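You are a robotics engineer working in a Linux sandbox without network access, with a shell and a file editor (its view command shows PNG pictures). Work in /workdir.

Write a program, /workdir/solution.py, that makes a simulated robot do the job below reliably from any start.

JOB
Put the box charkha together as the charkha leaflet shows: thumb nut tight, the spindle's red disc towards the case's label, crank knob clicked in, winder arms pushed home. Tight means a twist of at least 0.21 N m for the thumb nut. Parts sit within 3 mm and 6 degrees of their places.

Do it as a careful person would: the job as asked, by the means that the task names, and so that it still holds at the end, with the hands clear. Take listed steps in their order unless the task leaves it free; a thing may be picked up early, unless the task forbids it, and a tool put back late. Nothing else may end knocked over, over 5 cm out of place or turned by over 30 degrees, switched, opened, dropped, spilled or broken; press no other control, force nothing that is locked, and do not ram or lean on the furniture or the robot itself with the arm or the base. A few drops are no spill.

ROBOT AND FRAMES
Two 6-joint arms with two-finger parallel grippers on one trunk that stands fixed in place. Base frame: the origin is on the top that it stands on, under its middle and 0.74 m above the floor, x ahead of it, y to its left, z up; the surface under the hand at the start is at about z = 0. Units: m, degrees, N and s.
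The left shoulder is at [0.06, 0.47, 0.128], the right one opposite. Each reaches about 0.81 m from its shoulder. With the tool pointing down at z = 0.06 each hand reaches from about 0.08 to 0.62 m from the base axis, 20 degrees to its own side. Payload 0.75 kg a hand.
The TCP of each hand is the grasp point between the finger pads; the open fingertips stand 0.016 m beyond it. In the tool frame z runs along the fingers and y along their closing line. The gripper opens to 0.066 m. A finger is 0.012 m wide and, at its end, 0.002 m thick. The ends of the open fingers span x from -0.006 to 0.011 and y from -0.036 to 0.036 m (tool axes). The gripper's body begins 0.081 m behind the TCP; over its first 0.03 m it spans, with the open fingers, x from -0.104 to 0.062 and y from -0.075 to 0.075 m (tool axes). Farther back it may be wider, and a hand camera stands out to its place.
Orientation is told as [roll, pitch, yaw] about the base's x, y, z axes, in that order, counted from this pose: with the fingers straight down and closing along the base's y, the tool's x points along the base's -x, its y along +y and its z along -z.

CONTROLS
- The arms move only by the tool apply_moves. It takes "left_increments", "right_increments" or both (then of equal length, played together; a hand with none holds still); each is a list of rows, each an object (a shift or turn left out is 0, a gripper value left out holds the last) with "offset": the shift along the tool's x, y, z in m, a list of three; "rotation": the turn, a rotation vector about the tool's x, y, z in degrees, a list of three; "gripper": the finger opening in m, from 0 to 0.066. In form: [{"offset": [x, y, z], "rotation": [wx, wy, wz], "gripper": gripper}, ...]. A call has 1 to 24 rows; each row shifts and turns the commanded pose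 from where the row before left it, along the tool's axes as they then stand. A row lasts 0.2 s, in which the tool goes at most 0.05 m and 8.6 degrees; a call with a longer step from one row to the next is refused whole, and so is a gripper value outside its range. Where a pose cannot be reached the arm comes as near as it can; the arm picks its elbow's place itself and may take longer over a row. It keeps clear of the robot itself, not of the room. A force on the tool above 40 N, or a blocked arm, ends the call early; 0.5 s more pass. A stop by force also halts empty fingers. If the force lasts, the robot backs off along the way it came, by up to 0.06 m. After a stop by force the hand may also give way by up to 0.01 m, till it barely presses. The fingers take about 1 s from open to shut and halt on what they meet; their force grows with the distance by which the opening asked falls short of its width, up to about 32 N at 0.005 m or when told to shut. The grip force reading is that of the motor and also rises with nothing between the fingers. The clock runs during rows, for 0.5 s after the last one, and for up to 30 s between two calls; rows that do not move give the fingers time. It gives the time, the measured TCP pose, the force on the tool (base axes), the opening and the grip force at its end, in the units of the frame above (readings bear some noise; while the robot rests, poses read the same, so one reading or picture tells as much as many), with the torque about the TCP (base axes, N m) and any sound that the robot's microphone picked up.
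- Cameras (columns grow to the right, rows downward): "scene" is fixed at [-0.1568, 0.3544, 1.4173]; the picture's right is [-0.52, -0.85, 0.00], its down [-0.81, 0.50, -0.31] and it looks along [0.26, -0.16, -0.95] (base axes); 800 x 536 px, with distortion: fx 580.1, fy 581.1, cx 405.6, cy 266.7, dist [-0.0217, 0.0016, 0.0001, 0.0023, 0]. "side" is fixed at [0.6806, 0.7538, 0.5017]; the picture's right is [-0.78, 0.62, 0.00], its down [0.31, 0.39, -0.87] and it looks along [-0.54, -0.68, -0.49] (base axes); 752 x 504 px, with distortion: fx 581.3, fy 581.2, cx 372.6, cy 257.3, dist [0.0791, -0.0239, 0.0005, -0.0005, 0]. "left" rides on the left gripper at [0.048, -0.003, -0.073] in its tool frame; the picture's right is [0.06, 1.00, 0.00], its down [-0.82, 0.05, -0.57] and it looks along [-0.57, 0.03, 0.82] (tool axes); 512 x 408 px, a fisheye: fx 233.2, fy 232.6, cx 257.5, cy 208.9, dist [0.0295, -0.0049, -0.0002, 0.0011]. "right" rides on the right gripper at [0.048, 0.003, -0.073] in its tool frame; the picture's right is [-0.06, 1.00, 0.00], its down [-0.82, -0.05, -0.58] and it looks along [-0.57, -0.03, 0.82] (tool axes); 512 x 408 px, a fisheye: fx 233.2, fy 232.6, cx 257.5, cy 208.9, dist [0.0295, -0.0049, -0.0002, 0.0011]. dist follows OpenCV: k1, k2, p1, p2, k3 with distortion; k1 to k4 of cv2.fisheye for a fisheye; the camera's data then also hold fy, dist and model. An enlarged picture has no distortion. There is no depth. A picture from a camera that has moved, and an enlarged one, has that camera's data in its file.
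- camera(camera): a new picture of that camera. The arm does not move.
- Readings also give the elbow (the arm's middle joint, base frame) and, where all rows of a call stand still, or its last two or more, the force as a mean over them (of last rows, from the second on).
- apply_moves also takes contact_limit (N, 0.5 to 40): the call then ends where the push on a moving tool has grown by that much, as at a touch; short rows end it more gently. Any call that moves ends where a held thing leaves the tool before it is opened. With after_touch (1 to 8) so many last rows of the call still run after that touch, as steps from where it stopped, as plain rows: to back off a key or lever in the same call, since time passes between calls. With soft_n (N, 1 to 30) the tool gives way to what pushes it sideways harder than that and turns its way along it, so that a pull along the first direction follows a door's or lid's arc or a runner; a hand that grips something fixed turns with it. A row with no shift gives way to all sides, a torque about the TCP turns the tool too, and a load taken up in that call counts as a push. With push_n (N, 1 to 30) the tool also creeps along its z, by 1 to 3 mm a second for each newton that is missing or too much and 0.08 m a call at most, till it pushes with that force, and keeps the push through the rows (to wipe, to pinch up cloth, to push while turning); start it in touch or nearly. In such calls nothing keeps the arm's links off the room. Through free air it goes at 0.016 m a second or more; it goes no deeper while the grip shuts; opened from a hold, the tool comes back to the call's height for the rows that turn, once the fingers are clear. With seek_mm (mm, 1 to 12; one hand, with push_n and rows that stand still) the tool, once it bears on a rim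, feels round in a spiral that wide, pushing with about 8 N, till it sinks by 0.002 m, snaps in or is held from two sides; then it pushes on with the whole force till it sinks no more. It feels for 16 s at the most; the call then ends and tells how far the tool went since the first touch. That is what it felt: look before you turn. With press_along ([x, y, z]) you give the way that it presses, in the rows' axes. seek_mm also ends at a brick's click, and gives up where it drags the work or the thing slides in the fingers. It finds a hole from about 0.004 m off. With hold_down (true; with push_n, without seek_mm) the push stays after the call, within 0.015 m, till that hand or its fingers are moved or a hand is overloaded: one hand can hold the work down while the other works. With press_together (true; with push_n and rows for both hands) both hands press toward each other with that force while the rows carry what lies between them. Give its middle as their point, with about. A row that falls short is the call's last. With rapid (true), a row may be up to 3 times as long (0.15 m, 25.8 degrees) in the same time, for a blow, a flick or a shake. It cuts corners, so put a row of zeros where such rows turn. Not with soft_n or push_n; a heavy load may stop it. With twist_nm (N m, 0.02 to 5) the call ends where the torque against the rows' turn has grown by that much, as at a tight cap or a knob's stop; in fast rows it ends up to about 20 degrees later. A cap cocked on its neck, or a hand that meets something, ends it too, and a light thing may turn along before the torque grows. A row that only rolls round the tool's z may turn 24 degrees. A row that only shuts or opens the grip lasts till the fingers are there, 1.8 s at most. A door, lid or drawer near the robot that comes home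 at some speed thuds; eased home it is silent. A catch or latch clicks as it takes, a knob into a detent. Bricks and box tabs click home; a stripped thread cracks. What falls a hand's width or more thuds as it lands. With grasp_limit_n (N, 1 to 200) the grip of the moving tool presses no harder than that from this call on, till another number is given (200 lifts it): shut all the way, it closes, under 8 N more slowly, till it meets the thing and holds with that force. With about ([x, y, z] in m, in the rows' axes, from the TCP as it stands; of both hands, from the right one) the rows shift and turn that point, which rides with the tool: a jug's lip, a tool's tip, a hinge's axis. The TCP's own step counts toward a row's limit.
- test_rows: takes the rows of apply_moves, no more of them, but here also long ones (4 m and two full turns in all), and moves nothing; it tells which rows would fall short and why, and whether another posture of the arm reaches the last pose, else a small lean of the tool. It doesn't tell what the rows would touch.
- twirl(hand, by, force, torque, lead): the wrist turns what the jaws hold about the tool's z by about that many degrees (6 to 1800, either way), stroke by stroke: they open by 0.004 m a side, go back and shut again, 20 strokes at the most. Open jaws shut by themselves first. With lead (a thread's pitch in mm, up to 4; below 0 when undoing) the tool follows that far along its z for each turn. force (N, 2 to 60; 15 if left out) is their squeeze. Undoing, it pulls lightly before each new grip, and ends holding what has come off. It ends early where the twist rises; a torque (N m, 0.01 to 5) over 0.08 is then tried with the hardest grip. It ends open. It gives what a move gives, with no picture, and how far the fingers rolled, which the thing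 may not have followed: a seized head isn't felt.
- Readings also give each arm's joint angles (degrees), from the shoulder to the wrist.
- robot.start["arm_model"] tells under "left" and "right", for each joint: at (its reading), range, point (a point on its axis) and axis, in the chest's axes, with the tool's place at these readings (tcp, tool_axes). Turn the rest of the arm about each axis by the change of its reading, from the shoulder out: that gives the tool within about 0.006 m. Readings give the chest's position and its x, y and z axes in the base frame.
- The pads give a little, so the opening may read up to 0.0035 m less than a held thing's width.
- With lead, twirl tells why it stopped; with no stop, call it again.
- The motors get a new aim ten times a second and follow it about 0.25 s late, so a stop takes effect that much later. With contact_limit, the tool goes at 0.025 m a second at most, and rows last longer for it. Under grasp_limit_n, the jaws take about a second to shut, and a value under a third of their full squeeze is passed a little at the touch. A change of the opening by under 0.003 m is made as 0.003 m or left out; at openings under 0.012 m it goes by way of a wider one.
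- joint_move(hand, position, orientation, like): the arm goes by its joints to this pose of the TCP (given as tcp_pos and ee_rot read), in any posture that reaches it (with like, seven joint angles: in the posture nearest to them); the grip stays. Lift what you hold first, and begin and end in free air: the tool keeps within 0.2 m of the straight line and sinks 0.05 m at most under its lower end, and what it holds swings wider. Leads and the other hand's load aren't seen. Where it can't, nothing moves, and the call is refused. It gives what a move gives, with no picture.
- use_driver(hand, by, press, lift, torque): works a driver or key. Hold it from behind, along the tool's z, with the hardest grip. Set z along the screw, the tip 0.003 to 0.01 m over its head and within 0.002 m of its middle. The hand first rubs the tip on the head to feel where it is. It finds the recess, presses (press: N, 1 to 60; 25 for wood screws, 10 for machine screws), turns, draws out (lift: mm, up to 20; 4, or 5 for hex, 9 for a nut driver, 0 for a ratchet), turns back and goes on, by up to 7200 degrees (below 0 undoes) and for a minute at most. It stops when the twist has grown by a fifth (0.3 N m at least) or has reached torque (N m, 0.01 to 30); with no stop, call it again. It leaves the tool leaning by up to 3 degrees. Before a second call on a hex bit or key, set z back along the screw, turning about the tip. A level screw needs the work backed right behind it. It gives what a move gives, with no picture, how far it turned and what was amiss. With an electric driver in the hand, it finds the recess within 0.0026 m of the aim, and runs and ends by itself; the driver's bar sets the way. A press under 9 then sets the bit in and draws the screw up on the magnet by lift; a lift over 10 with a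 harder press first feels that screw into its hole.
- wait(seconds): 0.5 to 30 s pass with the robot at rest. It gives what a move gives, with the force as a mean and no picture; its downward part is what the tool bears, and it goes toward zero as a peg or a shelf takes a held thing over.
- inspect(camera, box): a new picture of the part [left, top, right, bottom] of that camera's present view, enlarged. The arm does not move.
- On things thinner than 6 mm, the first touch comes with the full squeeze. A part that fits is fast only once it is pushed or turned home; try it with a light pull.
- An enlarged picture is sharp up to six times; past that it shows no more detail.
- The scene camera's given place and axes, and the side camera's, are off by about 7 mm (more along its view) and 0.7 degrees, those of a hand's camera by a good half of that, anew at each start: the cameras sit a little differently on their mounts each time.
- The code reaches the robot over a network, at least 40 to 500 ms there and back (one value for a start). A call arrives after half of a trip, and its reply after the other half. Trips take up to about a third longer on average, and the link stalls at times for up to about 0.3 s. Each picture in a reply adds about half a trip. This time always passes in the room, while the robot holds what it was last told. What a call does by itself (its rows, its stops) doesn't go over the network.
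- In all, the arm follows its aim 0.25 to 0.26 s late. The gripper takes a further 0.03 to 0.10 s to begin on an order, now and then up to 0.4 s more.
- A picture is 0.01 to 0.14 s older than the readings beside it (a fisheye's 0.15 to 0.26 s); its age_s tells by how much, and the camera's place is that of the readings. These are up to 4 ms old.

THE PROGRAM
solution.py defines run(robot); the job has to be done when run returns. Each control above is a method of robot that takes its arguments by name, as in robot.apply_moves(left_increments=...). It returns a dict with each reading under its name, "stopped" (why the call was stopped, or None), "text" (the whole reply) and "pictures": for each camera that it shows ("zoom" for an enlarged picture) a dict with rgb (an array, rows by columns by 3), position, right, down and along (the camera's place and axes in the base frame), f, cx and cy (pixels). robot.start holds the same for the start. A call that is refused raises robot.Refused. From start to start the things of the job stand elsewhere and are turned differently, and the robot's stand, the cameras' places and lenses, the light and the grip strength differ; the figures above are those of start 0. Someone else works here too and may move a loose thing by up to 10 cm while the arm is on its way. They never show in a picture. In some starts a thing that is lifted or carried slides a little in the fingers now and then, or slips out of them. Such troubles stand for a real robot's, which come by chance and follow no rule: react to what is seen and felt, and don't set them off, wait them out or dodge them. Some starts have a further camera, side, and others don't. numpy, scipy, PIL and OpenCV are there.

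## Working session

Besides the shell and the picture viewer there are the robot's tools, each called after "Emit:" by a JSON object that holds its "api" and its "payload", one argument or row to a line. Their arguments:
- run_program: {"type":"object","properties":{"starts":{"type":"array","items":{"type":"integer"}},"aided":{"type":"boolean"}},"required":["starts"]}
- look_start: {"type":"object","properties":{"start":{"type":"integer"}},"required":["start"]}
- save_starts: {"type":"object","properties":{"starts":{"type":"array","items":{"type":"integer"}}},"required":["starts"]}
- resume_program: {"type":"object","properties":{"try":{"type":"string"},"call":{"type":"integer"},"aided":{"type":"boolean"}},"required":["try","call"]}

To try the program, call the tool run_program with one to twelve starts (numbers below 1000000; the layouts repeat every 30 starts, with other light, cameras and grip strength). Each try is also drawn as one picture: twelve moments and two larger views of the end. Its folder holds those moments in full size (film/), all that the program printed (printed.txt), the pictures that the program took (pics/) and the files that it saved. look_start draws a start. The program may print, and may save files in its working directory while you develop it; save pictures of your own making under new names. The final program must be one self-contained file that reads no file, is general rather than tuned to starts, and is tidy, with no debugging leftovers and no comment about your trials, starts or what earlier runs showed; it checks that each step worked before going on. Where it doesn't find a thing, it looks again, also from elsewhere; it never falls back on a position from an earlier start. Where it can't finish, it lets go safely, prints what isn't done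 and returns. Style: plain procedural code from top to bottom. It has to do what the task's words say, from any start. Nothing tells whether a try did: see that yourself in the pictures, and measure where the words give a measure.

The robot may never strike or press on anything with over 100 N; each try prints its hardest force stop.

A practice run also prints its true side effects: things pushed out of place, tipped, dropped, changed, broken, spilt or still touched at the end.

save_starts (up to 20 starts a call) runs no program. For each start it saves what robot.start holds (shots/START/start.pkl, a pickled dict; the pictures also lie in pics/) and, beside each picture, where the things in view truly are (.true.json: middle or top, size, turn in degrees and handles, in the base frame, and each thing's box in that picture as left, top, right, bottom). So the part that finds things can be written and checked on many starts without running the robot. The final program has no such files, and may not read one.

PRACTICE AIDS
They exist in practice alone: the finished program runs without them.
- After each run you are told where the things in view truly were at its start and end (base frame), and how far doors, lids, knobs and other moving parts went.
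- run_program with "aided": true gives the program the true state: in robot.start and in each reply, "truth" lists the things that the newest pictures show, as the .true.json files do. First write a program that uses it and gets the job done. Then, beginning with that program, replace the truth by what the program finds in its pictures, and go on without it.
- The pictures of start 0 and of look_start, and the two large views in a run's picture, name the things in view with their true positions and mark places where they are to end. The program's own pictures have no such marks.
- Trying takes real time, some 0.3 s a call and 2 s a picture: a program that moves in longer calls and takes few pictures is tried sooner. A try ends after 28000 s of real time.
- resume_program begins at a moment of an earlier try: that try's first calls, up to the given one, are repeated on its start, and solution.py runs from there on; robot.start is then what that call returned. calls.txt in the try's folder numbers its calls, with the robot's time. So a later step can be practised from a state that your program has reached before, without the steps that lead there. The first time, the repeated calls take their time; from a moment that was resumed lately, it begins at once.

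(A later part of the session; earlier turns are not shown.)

```bash
cd /workdir; cat src/f_clear.py src/g_look.py src/h_calib.py src/j_survey.py
```

```text
# ---------------------------------------------------------------- keeping clear of things

things = []


def add_thing(kind, M, **more):
    things.append({"kind": kind, "pose": M, "fitted": False, **more})
    return things[-1]


def of_kind(kind):
    return [t for t in things if t["kind"] == kind]


def in_hand(thing):
    return any(arm["held"] is thing for arm in arms.values())


def obstacles(*but):
    """Surface points of all that stands on the table."""
    return np.vstack([apply(t["pose"], t["points"] if "points" in t else skin_of(t["kind"])) for t in things
                      if not in_hand(t) and not any(t is b for b in but)]).astype(np.float32)


def gap_to(model, M, points, most=0.03):
    """How far a model at M keeps from the points, up to most."""
    points = points[(np.abs(points - M[:3, 3]) < 0.27).all(1)]
    local, gap = (points - M[:3, 3]) @ M[:3, :3], most
    for c in model["cells"]:
        near = local[(np.abs(local - c["middle"]) < c["radius"] + most).all(1)]
        if len(near):
            gap = min(gap, (near @ c["planes"][:, :3].T - c["planes"][:, 3]).max(1).min())
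    return gap


def lowest(model, M):
    return min((c["corners"] @ M[2, :3]).min() for c in model["cells"]) + M[2, 3]


def arm_gap(arm, q, opening, points, load=None):
    """How far the hand, with its load, and the forearm keep from the points, the table and the upper arm."""
    elbow, wrist, _ = links(arm, q)
    M = tool_pose(arm, q)
    hand = gripper(round(opening))
    gap = min(gap_to(hand, M, points), lowest(hand, M) + 6 * MM,
              gap_to(hand, M, np.linspace(arm["shoulder"], elbow, 12), 0.07) - 0.04)
    high = points[points[:, 2] > min(elbow[2], wrist[2]) - 0.08]
    if len(high):
        along = np.clip((high - elbow) @ (wrist - elbow) / FOREARM ** 2, 0, 1)
        gap = min(gap, norm(high - elbow - along[:, None] * (wrist - elbow), axis=1).min() - 0.045)
    if load:
        model, M = MODELS[load["kind"]], M @ load["grip"]
        gap = min(gap, gap_to(model, M, points), lowest(model, M))
    return gap


def raised(arm, M, height):
    """Joint angles with the tool at that height over M, drawn towards the shoulder if it cannot reach."""
    inward = unit((arm["shoulder"] - M[:3, 3]) * (1, 1, 0))
    rise = max(0, height - M[2, 3])
    for pull in np.linspace(0, 1.2 * rise, 9):
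        q = aim(arm, shift(*(inward * pull + UP * rise)) @ M)
        if in_range(q, 0.3):
            return q


def spaced(arm, a, b, gap):
    """Joint angles on the way from a to b, with the hand moving about so far from one to the next."""
    A, B = tool_pose(arm, a), tool_pose(arm, b)
    way = norm(A[:3, 3] - B[:3, 3]) + 0.12 * np.abs(b - a)[3:].max()
    return list(np.linspace(a, b, int(way / gap) + 2)[1:])


def route(arm, goal):
    """The lowest way to the goal, up, across and down, that keeps well clear of everything."""
    points, here, end = obstacles(), tool_pose(arm), aim(arm, goal)

    def gap(q):
        return arm_gap(arm, q, max(arm["width"], arm["opening"]), points, arm["held"])

    least = min(gap(arm["q"]), gap(end), 4 * MM) - 2 * MM
    for height in (0, 0.07, 0.1, 0.13, 0.16, 0.2, 0.25, 0.31):
        first, last = raised(arm, here, height), raised(arm, goal, height)
        if first is None or last is None:
            continue
        up, down = spaced(arm, arm["q"], first, 0.02), spaced(arm, last, end, 0.02)
        if all(gap(q) > 14 * MM for q in [first, *spaced(arm, first, last, 0.015)]) and all(
                gap(q) > least for q in up + down):
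            return [*up, first, last, last, *down] if height else [end]


def travel(arm, goal):
    """Take the tool to the goal through free air."""
    for other in arms.values():
        if other is not arm and not other.get("parked"):
            park(other)
    arm["parked"] = False
    go(arm, goal)


def go(arm, goal):
    path = route(arm, goal) if in_range(aim(arm, goal)) else None
    if path is None:
        raise Trouble("there is no clear way for the %s hand" % arm["name"])
    arm["trim"] = np.zeros(6)
    stopped = follow(arm, path)["stopped"]
    if stopped:
        raise Trouble("the %s hand was stopped on its way (%s)" % (arm["name"], stopped))
    renew_command(arm)


def park(arm):
    side = np.sign(arm["shoulder"][1])
    go(arm, pose(rot_z(-0.3 * side) @ DOWN, (0.3, 0.45 * side, 0.27)))
    arm["parked"] = True


# ---------------------------------------------------------------- looking

def camera_pose(picture):
    U, _, V = np.linalg.svd(np.c_[picture["right"], picture["down"], picture["along"]])
    return pose(U @ V, picture["position"])


def aimed(view):
    """The view, with the camera's pose by the arm's present calibration."""
    arm = arms[view["arm"]]
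    view["tool"] = tool_pose(arm, view["q"])
    view["pose"] = view["tool"] @ arm["mount"]
    view["hiders"] = [(model, view["tool"] @ M) for model, M in view["hand"]]
    return view


def take_picture(arm, points=None, margin=14):
    """A picture by the hand's camera; given points, an enlarged one of what lies round them."""
    if points is None:
        reply = arm["robot"].camera(camera=arm["name"])
    else:
        u = pixels(arm["lens"], apply(inv(tool_pose(arm) @ arm["mount"]), points))
        half = float(np.clip((u.max(0) - u.min(0)).max() / 2 + margin, 72, 150))
        x, y = np.clip((u.max(0) + u.min(0)) / 2, half, (512 - half, 408 - half)).tolist()
        reply = arm["robot"].inspect(camera=arm["name"], box=[x - half, y - half, x + half, y + half])
    view = dict(next(iter(reply["pictures"].values())), arm=arm["name"], q=arm["q"], width=arm["width"])
    keep(view)  #DBG
    view["hand"] = [(seen_fingers(round(arm["width"])), np.eye(4))]
    if arm["held"]:
        view["hand"].append((MODELS[arm["held"]["kind"]], arm["held"]["grip"]))
    return aimed(view)


def viewpoints(arm, target, distance, way=-UP, yaws=range(0, 360, 30)):
    """Tool poses from which the camera has a free view of the target, the likeliest first."""
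    sight = DOWN @ unit(np.array([-0.12, 0, 1]))
    ways = [way] + [rot(lean * DEG * unit(np.cross(way, (np.cos(a), np.sin(a), 0.01)))) @ way
                    for lean in (12, 24, 36, 48) for a in np.arange(8) * np.pi / 4]
    found = []
    for w in ways:
        for yaw in yaws:
            R = turn_onto(rot_z(yaw * DEG) @ sight, w) @ rot_z(yaw * DEG) @ DOWN
            M = pose(R, target - w * distance - R @ arm["mount"][:3, 3])
            q = aim(arm, M)
            if in_range(q, 1.5):
                found.append((np.arccos(min(1, w @ way)) + 0.05 * np.abs(q - arm["q"]).sum(), len(found), M, q))
    points = obstacles()
    return (M for _, _, M, q in sorted(found) if arm_gap(arm, q, OPEN, points, arm["held"]) > 20 * MM)


def look_at(arm, target, distance, **more):
    """Go and take a picture of the target, or return None if the hand cannot get there."""
    for _, M in zip(range(3), viewpoints(arm, target, distance, **more)):
        try:
            travel(arm, M)
        except Trouble:
            continue
        return take_picture(arm)


# ---------------------------------------------------------------- calibrating the arms

BACKDROP = [(bulk(box(-900, 900, -900, 900, 300, 310, (340, 340, 340))), np.eye(4))]
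ERROR_SPREAD = np.r_[np.radians([2, 2, 2, 2, 2, 2]), np.full(3, 6 * MM)]


def fit_mount(arm, views):
    """Find where the camera sits on the hand from pictures of the fingers. Returns how well they fit."""
    views = [dict(v, pose=arm["mount"], hiders=[], subject=seen_fingers(round(v["width"], 1))) for v in views]
    sigma = [4 * MM] * 3 + [0.25 * DEG] * 3
    tries = [fit(None, shift(0, 0, z * MM), views, sigma, BACKDROP) for z in (0, -4, 4)]
    M, score, _ = max(tries, key=lambda t: t[1])
    note("mount", arm["name"], untwist(M) / MM, [round(t[1], 2) for t in tries])  #DBG
    if score > 0.5:
        arm["mount"] = inv(M) @ arm["mount"]
    return score


def about_camera(view, M, shift_sigma, turn_sigma):
    """The spread of a model's pose M that comes from doubt about the camera's place and direction."""
    K = inv(M) @ view["pose"]
    R = K[:3, :3]
    return np.block([[R * shift_sigma, np.cross(K[:3, 3], R.T).T * turn_sigma], [0 * R, R * turn_sigma]])


def sight_case(view, case, doubt, others=(), zooms=()):
    """Fit the case in one view and keep the result for calibrating. Returns the fit's score."""
    M = case["pose"]
    for k in (doubt, doubt / 3) if doubt > 1 else (doubt,):
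        M, score, cov = fit(MODELS["case"], M, [view, *zooms], about_camera(view, M, 2.5 * MM * k, 0.6 * DEG * k), others)
    if score > 0.55:
        play_in_joints = about_camera(view, M, 0.6 * MM, 0.12 * DEG)
        weight = inv(np.linalg.cholesky(2 * cov + play_in_joints @ play_in_joints.T))
        arms[view["arm"]]["sightings"].append((view["q"], inv(view["tool"]) @ M, weight))
    return score


def misfits(arm, errors, case_pose):
    trial = dict(arm, errors=errors)
    out = [weight @ untwist(inv(tool_pose(trial, q) @ seen) @ case_pose) for q, seen, weight in arm["sightings"]]
    return np.concatenate([errors / ERROR_SPREAD] + [r / (1 + r @ r / 16) ** 0.4 for r in out])


def calibrate_arm(arm, case):
    """Fit the arm's joint offsets and the shift of its base to its sightings of the case."""
    arm["errors"] = least_squares(lambda e: misfits(arm, e, case["pose"]), arm["errors"], x_scale=ERROR_SPREAD,
                                  ftol=1e-4).x


def calibrate_both(case):
    """The same for both arms at once, with the place of the case free as well."""
    def case_pose(x):
        return upright((x[18], x[19], 0), x[20])

    left, right, M = arms["left"], arms["right"], case["pose"]
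    x = least_squares(lambda x: np.r_[misfits(left, x[:9], case_pose(x)), misfits(right, x[9:18], case_pose(x))],
                      np.r_[left["errors"], right["errors"], M[:2, 3], heading(M[:, 0])], ftol=1e-4).x
    left["errors"], right["errors"], case["pose"] = x[:9], x[9:18], case_pose(x)


# ---------------------------------------------------------------- the first look round

KIT = {"spindle holder": 1, "thumb nut": 1, "spindle": 1, "brass bush": 2, "small wheel": 1, "large wheel": 1,
       "crank knob": 1, "winder hub": 1, "winder arm": 4, "spindle rest": 1, "knob block": 1}


def the(kind):
    return of_kind(kind)[0]


def missing_kinds():
    return [kind for kind, count in KIT.items() if len(of_kind(kind)) < count]


def adopt(found, least):
    """Take the best finds for the parts of the kit that are not known yet."""
    for score, kind, M in found:
        if score > least and kind in missing_kinds():
            note("found", kind, score, M[:3, 3], tilt_of(M) / DEG)  #DBG
            add_thing(kind, M)


def recognise(views, least, any_stance=False):
    """Add the missing parts that these views show. The spindle may lie on its rest either way round."""
    adopt(find_parts(views, missing_kinds(), any_stance), least)
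    for M in [rest["pose"] for rest in of_kind("spindle rest") if not of_kind("spindle")]:
        score, M = max((confirm("spindle", M @ pose(rot_z(a)) @ ON_REST, views) for a in (0, np.pi)), key=lambda f: f[0])
        adopt([(score, "spindle", M)], 0.45)


def look_at_fingers(arm):
    """Calibrate the camera's mount against whatever lies below, moving on if the fingers do not stand out."""
    for x, y in ((0.22, 0.25), (0.3, 0.15), (0.3, 0.35)):
        travel(arm, pose(DOWN, (x, y * np.sign(arm["shoulder"][1]), 0.2)))
        views = []
        for g in (20, OPEN):
            set_fingers(arm, g)
            tips = np.array([(0, s * (g / 2 + 12), z) for s in (1, -1) for z in (-10, 16)]) * MM
            views += [take_picture(arm), take_picture(arm, apply(tool_pose(arm), tips))]
        if fit_mount(arm, views) > 0.5:
            return
    raise Trouble("the %s camera does not show the fingers clearly" % arm["name"])


def sweep(arm, spots, distance, yaws=(0,)):
    views = [look_at(arm, np.array([x, y, 0]), distance, yaws=yaws) for x, y in spots]
    return [view for view in views if view]


def calibrate(case, views, doubts):
    for doubt in doubts:
        for arm in arms.values():
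            arm["sightings"] = []
        for view in views:
            sight_case(aimed(view), case, doubt)
        calibrate_both(case)
    for view in views:
        aimed(view)


def survey():
    """Look the table over with both hands: find the case, calibrate by it, then find the parts."""
    things.clear()
    add_thing("mast", np.eye(4))
    for arm in arms.values():
        add_thing("arm base", shift(*arm["shoulder"][:2], 0))
    strangers = add_thing("strangers", np.eye(4), points=map_strangers([]))
    views, across = [], (0.04, 0.2, 0.36, 0.52)
    for arm, (out, back) in ((arms["right"], (-0.3, -0.08)), (arms["left"], (0.4, 0.16))):
        look_at_fingers(arm)
        seen = sweep(arm, [(x, out) for x in across] + [(x, back) for x in across[::-1]], 0.33)
        learn_cloth(arm, seen)
        views += seen
    M = guess_case(views)
    if M is None:
        views += sweep(arms["left"], [(x, y) for y in (0.28, 0.04) for x in (0.15, 0.35)], 0.36)
        M = guess_case(views)
    if M is None:
        raise Trouble("the case is not to be seen")
    case = add_thing("case", M)
    calibrate(case, views, (5, 1.5))
    for arm in (arms["left"], arms["right"]):
        spot = case["pose"][:2, 3] + (0, 0.07 * np.sign(arm["shoulder"][1]))
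        for yaw in (-90, 90):
            views += sweep(arm, [spot], 0.25, (yaw, 0.7 * yaw))
    calibrate(case, views, (2,))
    case["pose"] = max((case["pose"], case["pose"] @ upright((0, 0, 0), np.pi)), key=lambda M: sum(
        fit(case_fittings(), M, [view], about_camera(view, M, MM, 0.2 * DEG), [(bulk(MODELS["case"]), M)])[1]
        for view in best_views(views, "case", M, 8)))
    calibrate(case, views, (0.8,))
    note("case", case["pose"][:2, 3], heading(case["pose"][:, 0]) / DEG, *[np.r_[a["errors"][:6] / DEG, a["errors"][6:] / MM] for a in arms.values()])  #DBG
    for least in (0.6, 0.52):
        recognise(views, least)
    strangers["points"] = map_strangers(views)
    return views
```

```bash
cd /workdir; cat src/i_find.py src/k_plan.py
```

```text
# ---------------------------------------------------------------- finding things on the cloth

HIDDEN, BARE, PALE, OTHER = range(4)
CELL = 4 * MM
GRID = np.stack(np.meshgrid(np.arange(-0.16, 0.84, CELL), np.arange(-0.72, 0.8, CELL), 0, indexing="ij"), -1)[:, :, 0]


def shades(view):
    """Brightness, warmth and greenness of each pixel."""
    g = np.log(cv2.GaussianBlur(view["rgb"], (0, 0), 0.7).astype(np.float32) + 8)
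    return np.stack([g.mean(2), g[..., 0] - g[..., 2], g[..., 1] - (g[..., 0] + g[..., 2]) / 2], 2)


def learn_cloth(arm, views):
    """The cloth is the bluest large surface that the camera sees past the fingers."""
    seen = np.vstack([shades(v)[:170:4, 100:412:4].reshape(-1, 3) for v in views])
    arm["cloth"] = np.median(seen[seen[:, 1] < np.percentile(seen[:, 1], 15) + 0.1], 0)


def grown(mask, by):
    return cv2.dilate(mask.astype(np.uint8), cv2.getStructuringElement(cv2.MORPH_ELLIPSE, (2 * by + 1,) * 2)) > 0


def covered_by(scene, view):
    """The pixels of a fisheye picture that these solids cover."""
    rays = arms[view["arm"]]["rays"][::2, ::2]
    depth = cast(scene, view["pose"][:3, 3], rays.reshape(-1, 3) @ view["pose"][:3, :3].T)[0]
    return (depth < 9).reshape(rays.shape[:2]).repeat(2, 0).repeat(2, 1)


def surfaces(view):
    """What each pixel shows: bare cloth, something pale, something else, or nothing that can be told."""
    if "surfaces" not in view:
        shade = shades(view) - arms[view["arm"]]["cloth"]
        bright, warm, green = shade.transpose(2, 0, 1)
        like = (np.abs(warm) < 0.08) & (np.abs(green) < 0.05) & (np.abs(bright) < 0.5)
        bright -= np.median(bright[like]) if like.sum() > 3000 else 0
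        out = np.where((bright > 0.2) & (warm < 0.45), PALE, OTHER).astype(np.uint8)
        out[(bright < -0.4) & (warm < 0.46)] = HIDDEN
        out[(warm + 0.3 * np.maximum(bright, 0) < 0.21) & (bright < 0.36) & (bright > -1.1) & (np.abs(green) < 0.07)] = BARE
        view["blind"] = grown(covered_by(view["hiders"], view), 5)
        view["blind"] |= ~in_picture(view, np.indices(out.shape)[::-1].transpose(1, 2, 0), 2)
        view["surfaces"], view["shade"] = np.where(view["blind"], HIDDEN, out).astype(np.uint8), shade
    return view["surfaces"]


def table_votes(views):
    """For each kind of surface and each cell of the table, in how many views it is seen there."""
    votes = np.zeros((4, *GRID.shape[:2]), np.float32)
    for view in views:
        u = pixels(view, apply(inv(view["pose"]), GRID)).astype(np.float32)
        seen = cv2.remap(surfaces(view), u[..., 0], u[..., 1], cv2.INTER_NEAREST)
        away = norm(GRID - view["pose"][:3, 3], axis=2) / view["pose"][2, 3]
        votes += (seen == np.arange(4)[:, None, None]) * np.clip(3 - 1.4 * away, 0, 1)
    return votes


def guess_case(views):
    """Where a patch of the case's size and wood lies in a border of cloth."""
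    votes = table_votes(views)
    wood = (votes[OTHER] - votes[BARE] - votes[PALE]) / (votes[1:].sum(0) + 0.5)
    cloth = votes[BARE] / (votes[1:].sum(0) + 0.5)
    offsets = np.indices((131, 131)).transpose(1, 2, 0) * CELL - 65 * CELL
    best = (-9, None)
    for yaw in np.arange(0, np.pi, 5 * DEG):
        beyond = (np.abs(offsets @ rot_z(yaw)[:2, :2]) - (0.19, 0.08)).max(2)
        inside, border = np.float32(beyond < 0), np.float32((beyond > 0.01) & (beyond < 0.035))
        score = cv2.filter2D(wood, -1, inside / inside.sum()) + cv2.filter2D(cloth, -1, border / border.sum())
        best = max(best, (score.max(), upright(GRID.reshape(-1, 3)[score.argmax()], yaw)), key=lambda b: b[0])
    return best[1] if best[0] > 0.9 else None


def map_strangers(views):
    """Points on what stands on the table besides the known things: low clutter, and leaflets that slope up."""
    votes = table_votes(views)
    seen = votes[1:].sum(0)
    known = np.zeros(seen.shape, bool)
    for thing in things:
        if thing["kind"] != "strangers":
            cells = np.round((apply(thing["pose"], skin_of(thing["kind"])) - GRID[0, 0]) / CELL).astype(int)
            known[tuple(np.clip(cells[:, :2], 0, np.array(known.shape) - 1).T)] = True
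    taken = (votes[BARE] < 0.15 * seen + 0.3) & ~grown(known, 3)
    taken = grown(~grown(~taken, 1), 1)
    ahead = np.r_[np.zeros(24), np.ones(25)][:, None] / 25
    paper = cv2.filter2D(np.float32(votes[PALE] >= 0.4 * seen), -1, ahead) > 0.3
    foot = (cv2.filter2D(np.float32(taken), -1, ahead) > 0.95) & paper & (GRID[..., 0] > 0.4)
    rise = 1.4 * CELL * np.cumsum(np.maximum.accumulate(foot, 0), 0)
    height = np.maximum(np.minimum(rise, 0.28), taken * np.where(seen > 0.3, 0.022, 0.06))
    height = cv2.dilate(height, np.ones((2, 2)))[::2, ::2]
    base = cv2.erode(height, np.ones((3, 3)))
    return np.vstack([(GRID[::2, ::2] + (height - drop)[..., None] * UP)[height - drop > base * (drop > 0)]
                      for drop in np.arange(0, 0.28, 0.012)])


def solids(*but):
    return [(MODELS[t["kind"]], t["pose"]) for t in things
            if t["kind"] in MODELS and not in_hand(t) and not any(t is b for b in but)]


def loose(kind, M, shifts, turns):
    """The spread of a part that may be shifted along the base's axes and turned about them at its middle."""
    R = M[:3, :3].T
    return np.block([[R * shifts, np.cross(middle_of(kind), R.T).T * turns], [0 * R, R * turns]])


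def blobs_in(view):
    """The patches of a picture that are not cloth and no known thing, each with the pixels round it."""
    kinds = surfaces(view)
    known = grown(covered_by(solids(), view), 3)
    count, labels, boxes, _ = cv2.connectedComponentsWithStats(np.uint8((kinds >= PALE) & ~known))
    rays, found = arms[view["arm"]]["rays"], []
    for k in range(1, count):
        x, y, w, h, area = boxes[k]
        pad = max(w, h) // 2 + 3
        step = 1 + (max(w, h) + 2 * pad) // 60
        part = np.s_[max(0, y - pad):y + h + pad, max(0, x - pad):x + w + pad]
        mask, cut = labels[part] == k, (view["blind"] | known)[part]
        rim = grown(mask, 1) & ~mask
        told = (~cut & (kinds[part] != HIDDEN))[::step, ::step]
        blob = {"view": view, "rays": rays[part][::step, ::step][told] @ view["pose"][:3, :3].T,
                "mask": mask[::step, ::step][told], "cut": cut[rim].mean(), "shade": np.median(view["shade"][part][mask], 0)}
        if 45 < area < 30000 and blob["cut"] < 0.5 and blob["mask"].sum() > 20:
            blob["middle"] = unit(blob["rays"][blob["mask"]].mean(0))
            if blob["middle"][2] < -0.55:
                found.append(blob)
    return found


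def match_shape(blob, kind, stance, floor):
    """The pose, in one stance, whose silhouette is most like the blob, and how much they overlap."""
    eye, rays, mask = blob["view"]["pose"][:3, 3], blob["rays"], blob["mask"]
    height = floor + apply(stance, middle_of(kind))[2]

    def on_plane(ray):
        return (eye + ray * (height - eye[2]) / ray[2]) * (1, 1, 0)

    best = (0, None)
    for yaw in np.arange(1 if kind in ROUND and abs(stance[2, 2]) > 0.999 else 24) * 15 * DEG:
        M = upright(on_plane(blob["middle"]) + floor * UP, yaw) @ stance
        hit = cast([(MODELS[kind], M)], eye, rays)[0] < 9
        if not 0.35 < hit.sum() / mask.sum() < 2:
            break
        M = shift(*on_plane(blob["middle"]) - on_plane(rays[hit].mean(0))) @ M
        hit = cast([(MODELS[kind], M)], eye, rays)[0] < 9
        best = max(best, ((hit & mask).sum() / (hit | mask).sum(), M), key=lambda b: b[0])
    return best


def colour_fits(kind, shade):
    bright, warm, green = shade
    if kind == "crank knob":
        return green < -0.17
    if kind == "thumb nut":
        return warm < 0.55 and bright > -0.1
    if kind == "winder hub":
        return green < -0.03 and bright < 0.15
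    return green > -0.03 if kind in ("spindle holder", "winder arm", "small wheel", "large wheel", "brass bush") else True


def best_views(views, kind, M, count=3):
    """The views in which a part at M is nearest and least hidden."""
    ranked = []
    for view in views:
        u = pixels(view, apply(inv(view["pose"]) @ M, skin_of(kind)[::9]))
        inside = in_picture(view, u)
        surfaces(view)
        share = (~view["blind"][tuple(u[inside].astype(int).T[::-1])]).sum() / len(u)
        if share > 0.6:
            ranked.append((norm(view["pose"][:3, 3] - M[:3, 3]) / share ** 2, len(ranked), view))
    return [view for _, _, view in sorted(ranked)[:count]]


def confirm(kind, M, views):
    """Fit a guess to the edges in the best views. Returns the mean score and pose."""
    others = solids()
    for turn in (8 * DEG, 2 * DEG):
        spread = loose(kind, M, np.array([2.5, 2.5, 0.3]) * MM, np.array([0.002, 0.002, turn]))
        fits = [fit(MODELS[kind], M, [view], spread, others) for view in best_views(views, kind, M)]
        if not fits:
            return 0, M
        scores = np.array([f[1] for f in fits])
        M = M @ twist(np.average([untwist(inv(M) @ f[0]) for f in fits], 0, scores ** 4 + 1e-9))
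    return scores.mean(), M


def find_parts(views, kinds, any_stance=False):
    """All that looks like one of these kinds and is not known yet, as (score, kind, pose), the best first."""
    blobs = sorted((b for v in views for b in blobs_in(v)), key=lambda b: b["middle"][2] + 2 * b["cut"])
    found = []
    for blob in blobs:
        eye = blob["view"]["pose"][:3, 3]
        sure = [(MODELS[kind], M) for score, kind, M in found if score > 0.62]
        if (cast(sure, eye, blob["rays"][blob["mask"]])[0] < 9).mean() > 0.3:
            continue
        guesses = [(*match_shape(blob, kind, stance, 0), kind) for kind in kinds if colour_fits(kind, blob["shade"])
                   for stance in stances(kind)[:None if any_stance else 1]]
        guesses = sorted((g for g in guesses if g[0] > 0.52), key=lambda g: -g[0])[:3]
        for overlap, M, kind in guesses:
            flips = (0,) if kind in ROUND and abs(M[2, 2]) > 0.999 else (0, np.pi)
            score, M = max((confirm(kind, about(apply(M, middle_of(kind)), rot_z(a)) @ M, views) for a in flips),
                           key=lambda f: f[0])
            found.append((score * min(1, overlap + 0.2), kind, M))
    found.sort(key=lambda f: -f[0])
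    centres = [apply(M, middle_of(kind)) for _, kind, M in found]
    return [f for k, f in enumerate(found) if f[0] > 0.4 and all(norm(c - centres[k]) > 0.02 for c in centres[:k])]




# ---------------------------------------------------------------- choosing grasps

ACROSS, ALONG, ENDS = (0, 1, 0), (1, 0, 0), (0, 0, 1)
# Where a part may be pinched: the point, the closing line, the width, and whether it can be fitted held so.
GRIPS = {
    "spindle holder": [((20, 0, 7), ACROSS, 58, True), ((-8, 0, 7), ACROSS, 58, False),
                       ((NOTCH_X, 25, 27), ALONG, 22, False), ((NOTCH_X, -25, 27), ALONG, 22, False)],
    "thumb nut": [((0, 0, 12), ACROSS, 27.7, True)],
    "spindle": [((0, 0, 8), ACROSS, 13.5, True)],
    "brass bush": [((0, 0, 7), ACROSS, 18, True)],
    "small wheel": [((0, 0, 34), ACROSS, 30.4, True)],
    "large wheel": [((0, 0, 22), ACROSS, 30.6, True)],
    "crank knob": [((0, 0, 30), ACROSS, 17.8, True), ((0, 0, 20.5), ENDS, 41, False)],
    "winder hub": [((0, 0, 28), ACROSS, 50, True)],
    "winder arm": [((14, 0, 7), ACROSS, 12.2, True), ((-25, 0, 7), ACROSS, 12.2, False),
                   *[((37, 0, 23), (np.cos(a), np.sin(a), 0), 8, False) for a in np.arange(6) * np.pi / 6]],
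}
REGRASP_COST = 1.2


def opening_for(width):
    return min(OPEN, round(width + 13))


@lru_cache(None)
def holds(kind):
    """The ways to hold a part: each grip from all sides and at several depths, as the part's pose in the tool."""
    found, pad_x = [], 0 if kind == "thumb nut" else 2
    for point, line, width, fits in GRIPS[kind]:
        for angle in np.arange(48 if line != ENDS else 1) * 7.5 * DEG:
            z = rot(np.multiply(line, angle)) @ (-UP if line != ENDS else ALONG)
            for y in (np.array(line, float), -np.array(line, float))[:1 if kind in ROUND and line != ENDS else 2]:
                R = np.c_[np.cross(y, z), y, z]
                for depth in (8, 5.5, 3.5, 1.5):
                    tool = pose(R, (point - R @ (pad_x, 0, 16 - depth)) * MM)
                    if gap_to(gripper(opening_for(width)), tool, skin_of(kind), 5 * MM) > 1.4 * MM:
                        found.append({"grip": inv(tool), "width": width, "cost": 0.06 * (8 - depth) + 0.3 * (not fits),
                                      "fits": fits and (kind != "thumb nut" or angle == 0)})
    return found


def spins(kind):
    count = 24 if kind in ROUND else 4 if kind == "winder hub" else 1
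    return [upright((0, 0, 0), k * 2 * np.pi / count) for k in range(count)]


def squared(kind, M):
    """The pose of a round part that lies on its side, rolled so that its y is level."""
    if kind not in ROUND or abs(M[2, 2]) > 0.9:
        return M
    return M @ upright((0, 0, 0), np.arctan2(M[2, 1], M[2, 0]))


def strain(q, M):
    """How awkward a pose of the tool is: leaning, stretched or near a joint's end."""
    near_end = np.clip(3 - np.minimum(q - LOWEST, HIGHEST - q) / LEEWAY, 0, 3)
    return (np.arccos(min(1, -M[2, 2])) / (42 * DEG)) ** 2 + 0.12 * (near_end ** 2).sum() + 0.02 * abs(q[5])


def robot_allows(arm, M, width):
    """Near the robot's own base and mast, ask it whether it would let the tool get there."""
    if norm(M[:2, 3] - arm["shoulder"][:2]) > 0.2 and norm(M[:2, 3]) > 0.14:
        return True
    way = [*np.linspace(arm["command"], aim(arm, shift(0.1, 0, 0.12) @ M), 7), aim(arm, shift(0, 0, 0.06) @ M), aim(arm, M)]
    poses = [links(arm, q)[2] for q in way]
    rows = [{"offset": s[:3].tolist(), "rotation": np.degrees(s[3:]).tolist(), "gripper": opening_for(width) * MM}
            for s in (untwist(inv(A) @ B) for A, B in zip(poses, poses[1:]))]
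    return "%d (" % len(rows) not in arm["robot"].test_rows(**{arm["name"] + "_increments": rows})["text"]


def spot(M, out=UP, stroke=0.0, **more):
    """A pose at which a part is taken or let go, and the way along which it is freed from there."""
    return {"pose": M, "out": out, "stroke": stroke, **more}


def site(thing, spots, least=3 * MM):
    """Spots for a part, in all the turns that look the same, with what stands round them."""
    kind, points = thing["kind"], obstacles(thing)
    near = np.any([(np.abs(points - s["pose"][:3, 3]) < 0.33).all(1) for s in spots], 0)
    options = [dict(s, pose=squared(kind, s["pose"]) @ S, spin=rotvec(S)[2], foot=lowest(MODELS[kind], s["pose"]))
               for s in spots for S in spins(kind)]
    return {"options": options, "points": points[near], "least": least, "known": {}}


def best_reach(arm, hold, place):
    """The easiest clear way to have that hold on the part at that site: (cost, the tool's pose, the spot)."""
    key = arm["name"], hold["grip"].tobytes()
    if key not in place["known"]:
        options, g, least = [], opening_for(hold["width"]), place["least"]
        tool, spare = inv(hold["grip"]), 1 if least > 2 * MM else 0.6
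        for s in place["options"]:
            M = s["pose"] @ tool
            if M[2, 2] < -0.25 and abs(M[2, 1]) < 0.15 and in_range(aim(arm, M), spare):
                free = shift(*s["out"] * (s["stroke"] + 15 * MM)) @ M
                q = aim(arm, free)
                if in_range(q, 0.8 * spare) and in_range(aim(arm, shift(0, 0, 25 * MM) @ free), 0.5 * spare):
                    options.append((strain(q, M) + s.get("keep_turn", 0) * abs(s["spin"]), len(options), M, q, s))
        best = (np.inf, None, None)
        for cost, _, M, q, s in sorted(options):
            if cost < best[0] and lowest(gripper(g), M) > s["foot"] + min(0.9 * MM, least):
                gap = arm_gap(arm, aim(arm, M), g, place["points"])
                gap = min(gap, arm_gap(arm, q, g, place["points"])) if gap > least else gap
                cost += 0.6 * max(0, 1 - gap / (7 * MM)) ** 2
                if gap > least and cost < best[0]:
                    best = (cost, M, s)
        place["known"][key] = best
    return place["known"][key]


def reachable(options, place):
    """Those of the (cost, arm, hold) that can be had at a site, with its cost added, the best first."""
    found = [(cost + best_reach(arm, hold, place)[0], arm, hold) for cost, arm, hold in options]
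    return sorted((f for f in found if f[0] < np.inf), key=lambda f: f[0])


def cheapest(options, place, limit=np.inf):
    """The first of these alone, if it costs less than the limit."""
    best = (limit, None, None)
    for cost, arm, hold in options:
        if cost < best[0]:
            best = min(best, (cost + best_reach(arm, hold, place)[0], arm, hold), key=lambda b: b[0])
    return best


def free_places(thing):
    """Places on the cloth or in the case where a part can be set down, each with the room round it."""
    case, kind = the("case")["pose"], thing["kind"]
    radius = norm((skin_of(kind) - middle_of(kind))[:, :2 + (kind in ("spindle", "crank knob"))], axis=1).max()
    points = obstacles(thing)
    inside = (np.abs(apply(inv(case), points)[:, :2]) < (0.182, 0.072)).all(1) & (points[:, 2] < (FLOOR + 1) * MM)
    places = [np.array([x, y, 0]) for x in np.arange(0.14, 0.5, 0.02) for y in np.arange(-0.3, 0.42, 0.02)]
    places = [p for p in places if (np.abs(apply(inv(case), p)[:2]) > (0.19, 0.08)).any()]
    places += [apply(case, np.array([x, y, FLOOR]) * MM) for x in range(-70, 180, 15) for y in range(-45, 46, 15)]
    room = cKDTree(points[~inside][:, :2]).query(np.array(places)[:, :2])[0] - radius
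    return [(p, r) for p, r in zip(places, room) if r > 12 * MM]


def stopovers(thing, first, second):
    """A few places, well apart, where one arm can set a part down for the other or for itself."""
    def awkward(place):
        p, room = place
        return (max(abs(norm(p - arm["shoulder"]) - 0.4) for arm in (first, second)) + 2 * max(0, 0.04 - room)
                + max(0, 0.22 - p[0]) + 0.1 * norm(p - thing["pose"][:3, 3]) + 2 * p[2])

    chosen = []
    for p, _ in sorted(free_places(thing), key=awkward):
        if len(chosen) < 6 and all(norm(p - c) > 0.05 for c in chosen):
            chosen.append(p)
    return chosen


def plan_carry(thing, seats):
    """How to take a part for one of its seats: (arm, hold, tool pose, a spot to take it anew from or None)."""
    kind, goal = thing["kind"], site(thing, seats)
    every = [(hold["cost"], arm, hold) for hold in holds(kind) for arm in arms.values()]
    finishing = reachable([e for e in every if e[2]["fits"]], goal)
    for least in (3 * MM, 0, -4 * MM):
        here = site(thing, [thing.get("stuck") or spot(thing["pose"])], least)
        usable = [(cost + 2 * sum(id(hold) == f for f in thing.get("failed", ())), arm, hold)
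                  for cost, arm, hold in reachable(every, here)]
        usable = [u for u in sorted(usable, key=lambda u: u[0])[:150] if robot_allows(u[1], best_reach(*u[1:], here)[1], u[2]["width"])]
        if usable:
            break
    if not usable or not finishing:
        raise Trouble("no hand can %s the %s" % ("place" if usable else "take", kind))
    best = (*cheapest([u for u in usable if u[2]["fits"]], goal), None)
    floor, stance = usable[0][0] + finishing[0][0] + REGRASP_COST, stances(kind)[0]
    pairs = [(a, b) for a in arms.values() for b in arms.values()
             if any(u[1] is a for u in usable) and any(f[1] is b for f in finishing)]
    places = [(rank, tuple(p)) for pair in pairs if best[0] > floor for rank, p in enumerate(stopovers(thing, *pair))]
    for rank, p in sorted(places):
        for yaw in np.arange(1 if kind in ROUND and stance[2, 2] > 0.9 else 12) * 30 * DEG:
            if best[0] > floor + 0.3 * rank:
                between = site(thing, [spot(upright(p, yaw) @ stance)])
                second = cheapest(finishing, between, best[0] - usable[0][0] - REGRASP_COST)
                first = second[1] and cheapest(usable, between, best[0] - second[0] - REGRASP_COST)
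                if first and first[1]:
                    best = (first[0] + second[0] + REGRASP_COST, *first[1:], best_reach(*first[1:], between)[2])
    cost, arm, hold, stopover = best
    if arm is None:
        raise Trouble("no grasp gets the %s to its place" % kind)
    note("plan", kind, cost, arm["name"], "goal" if stopover is None else stopover["pose"][:3, 3], "width", hold["width"], "depth", hold["cost"], "least", least / MM, "tilt", tilt_of(best_reach(arm, hold, here)[1] @ pose(DOWN)) / DEG)  #DBG
    return arm, hold, best_reach(arm, hold, here)[1], stopover
```

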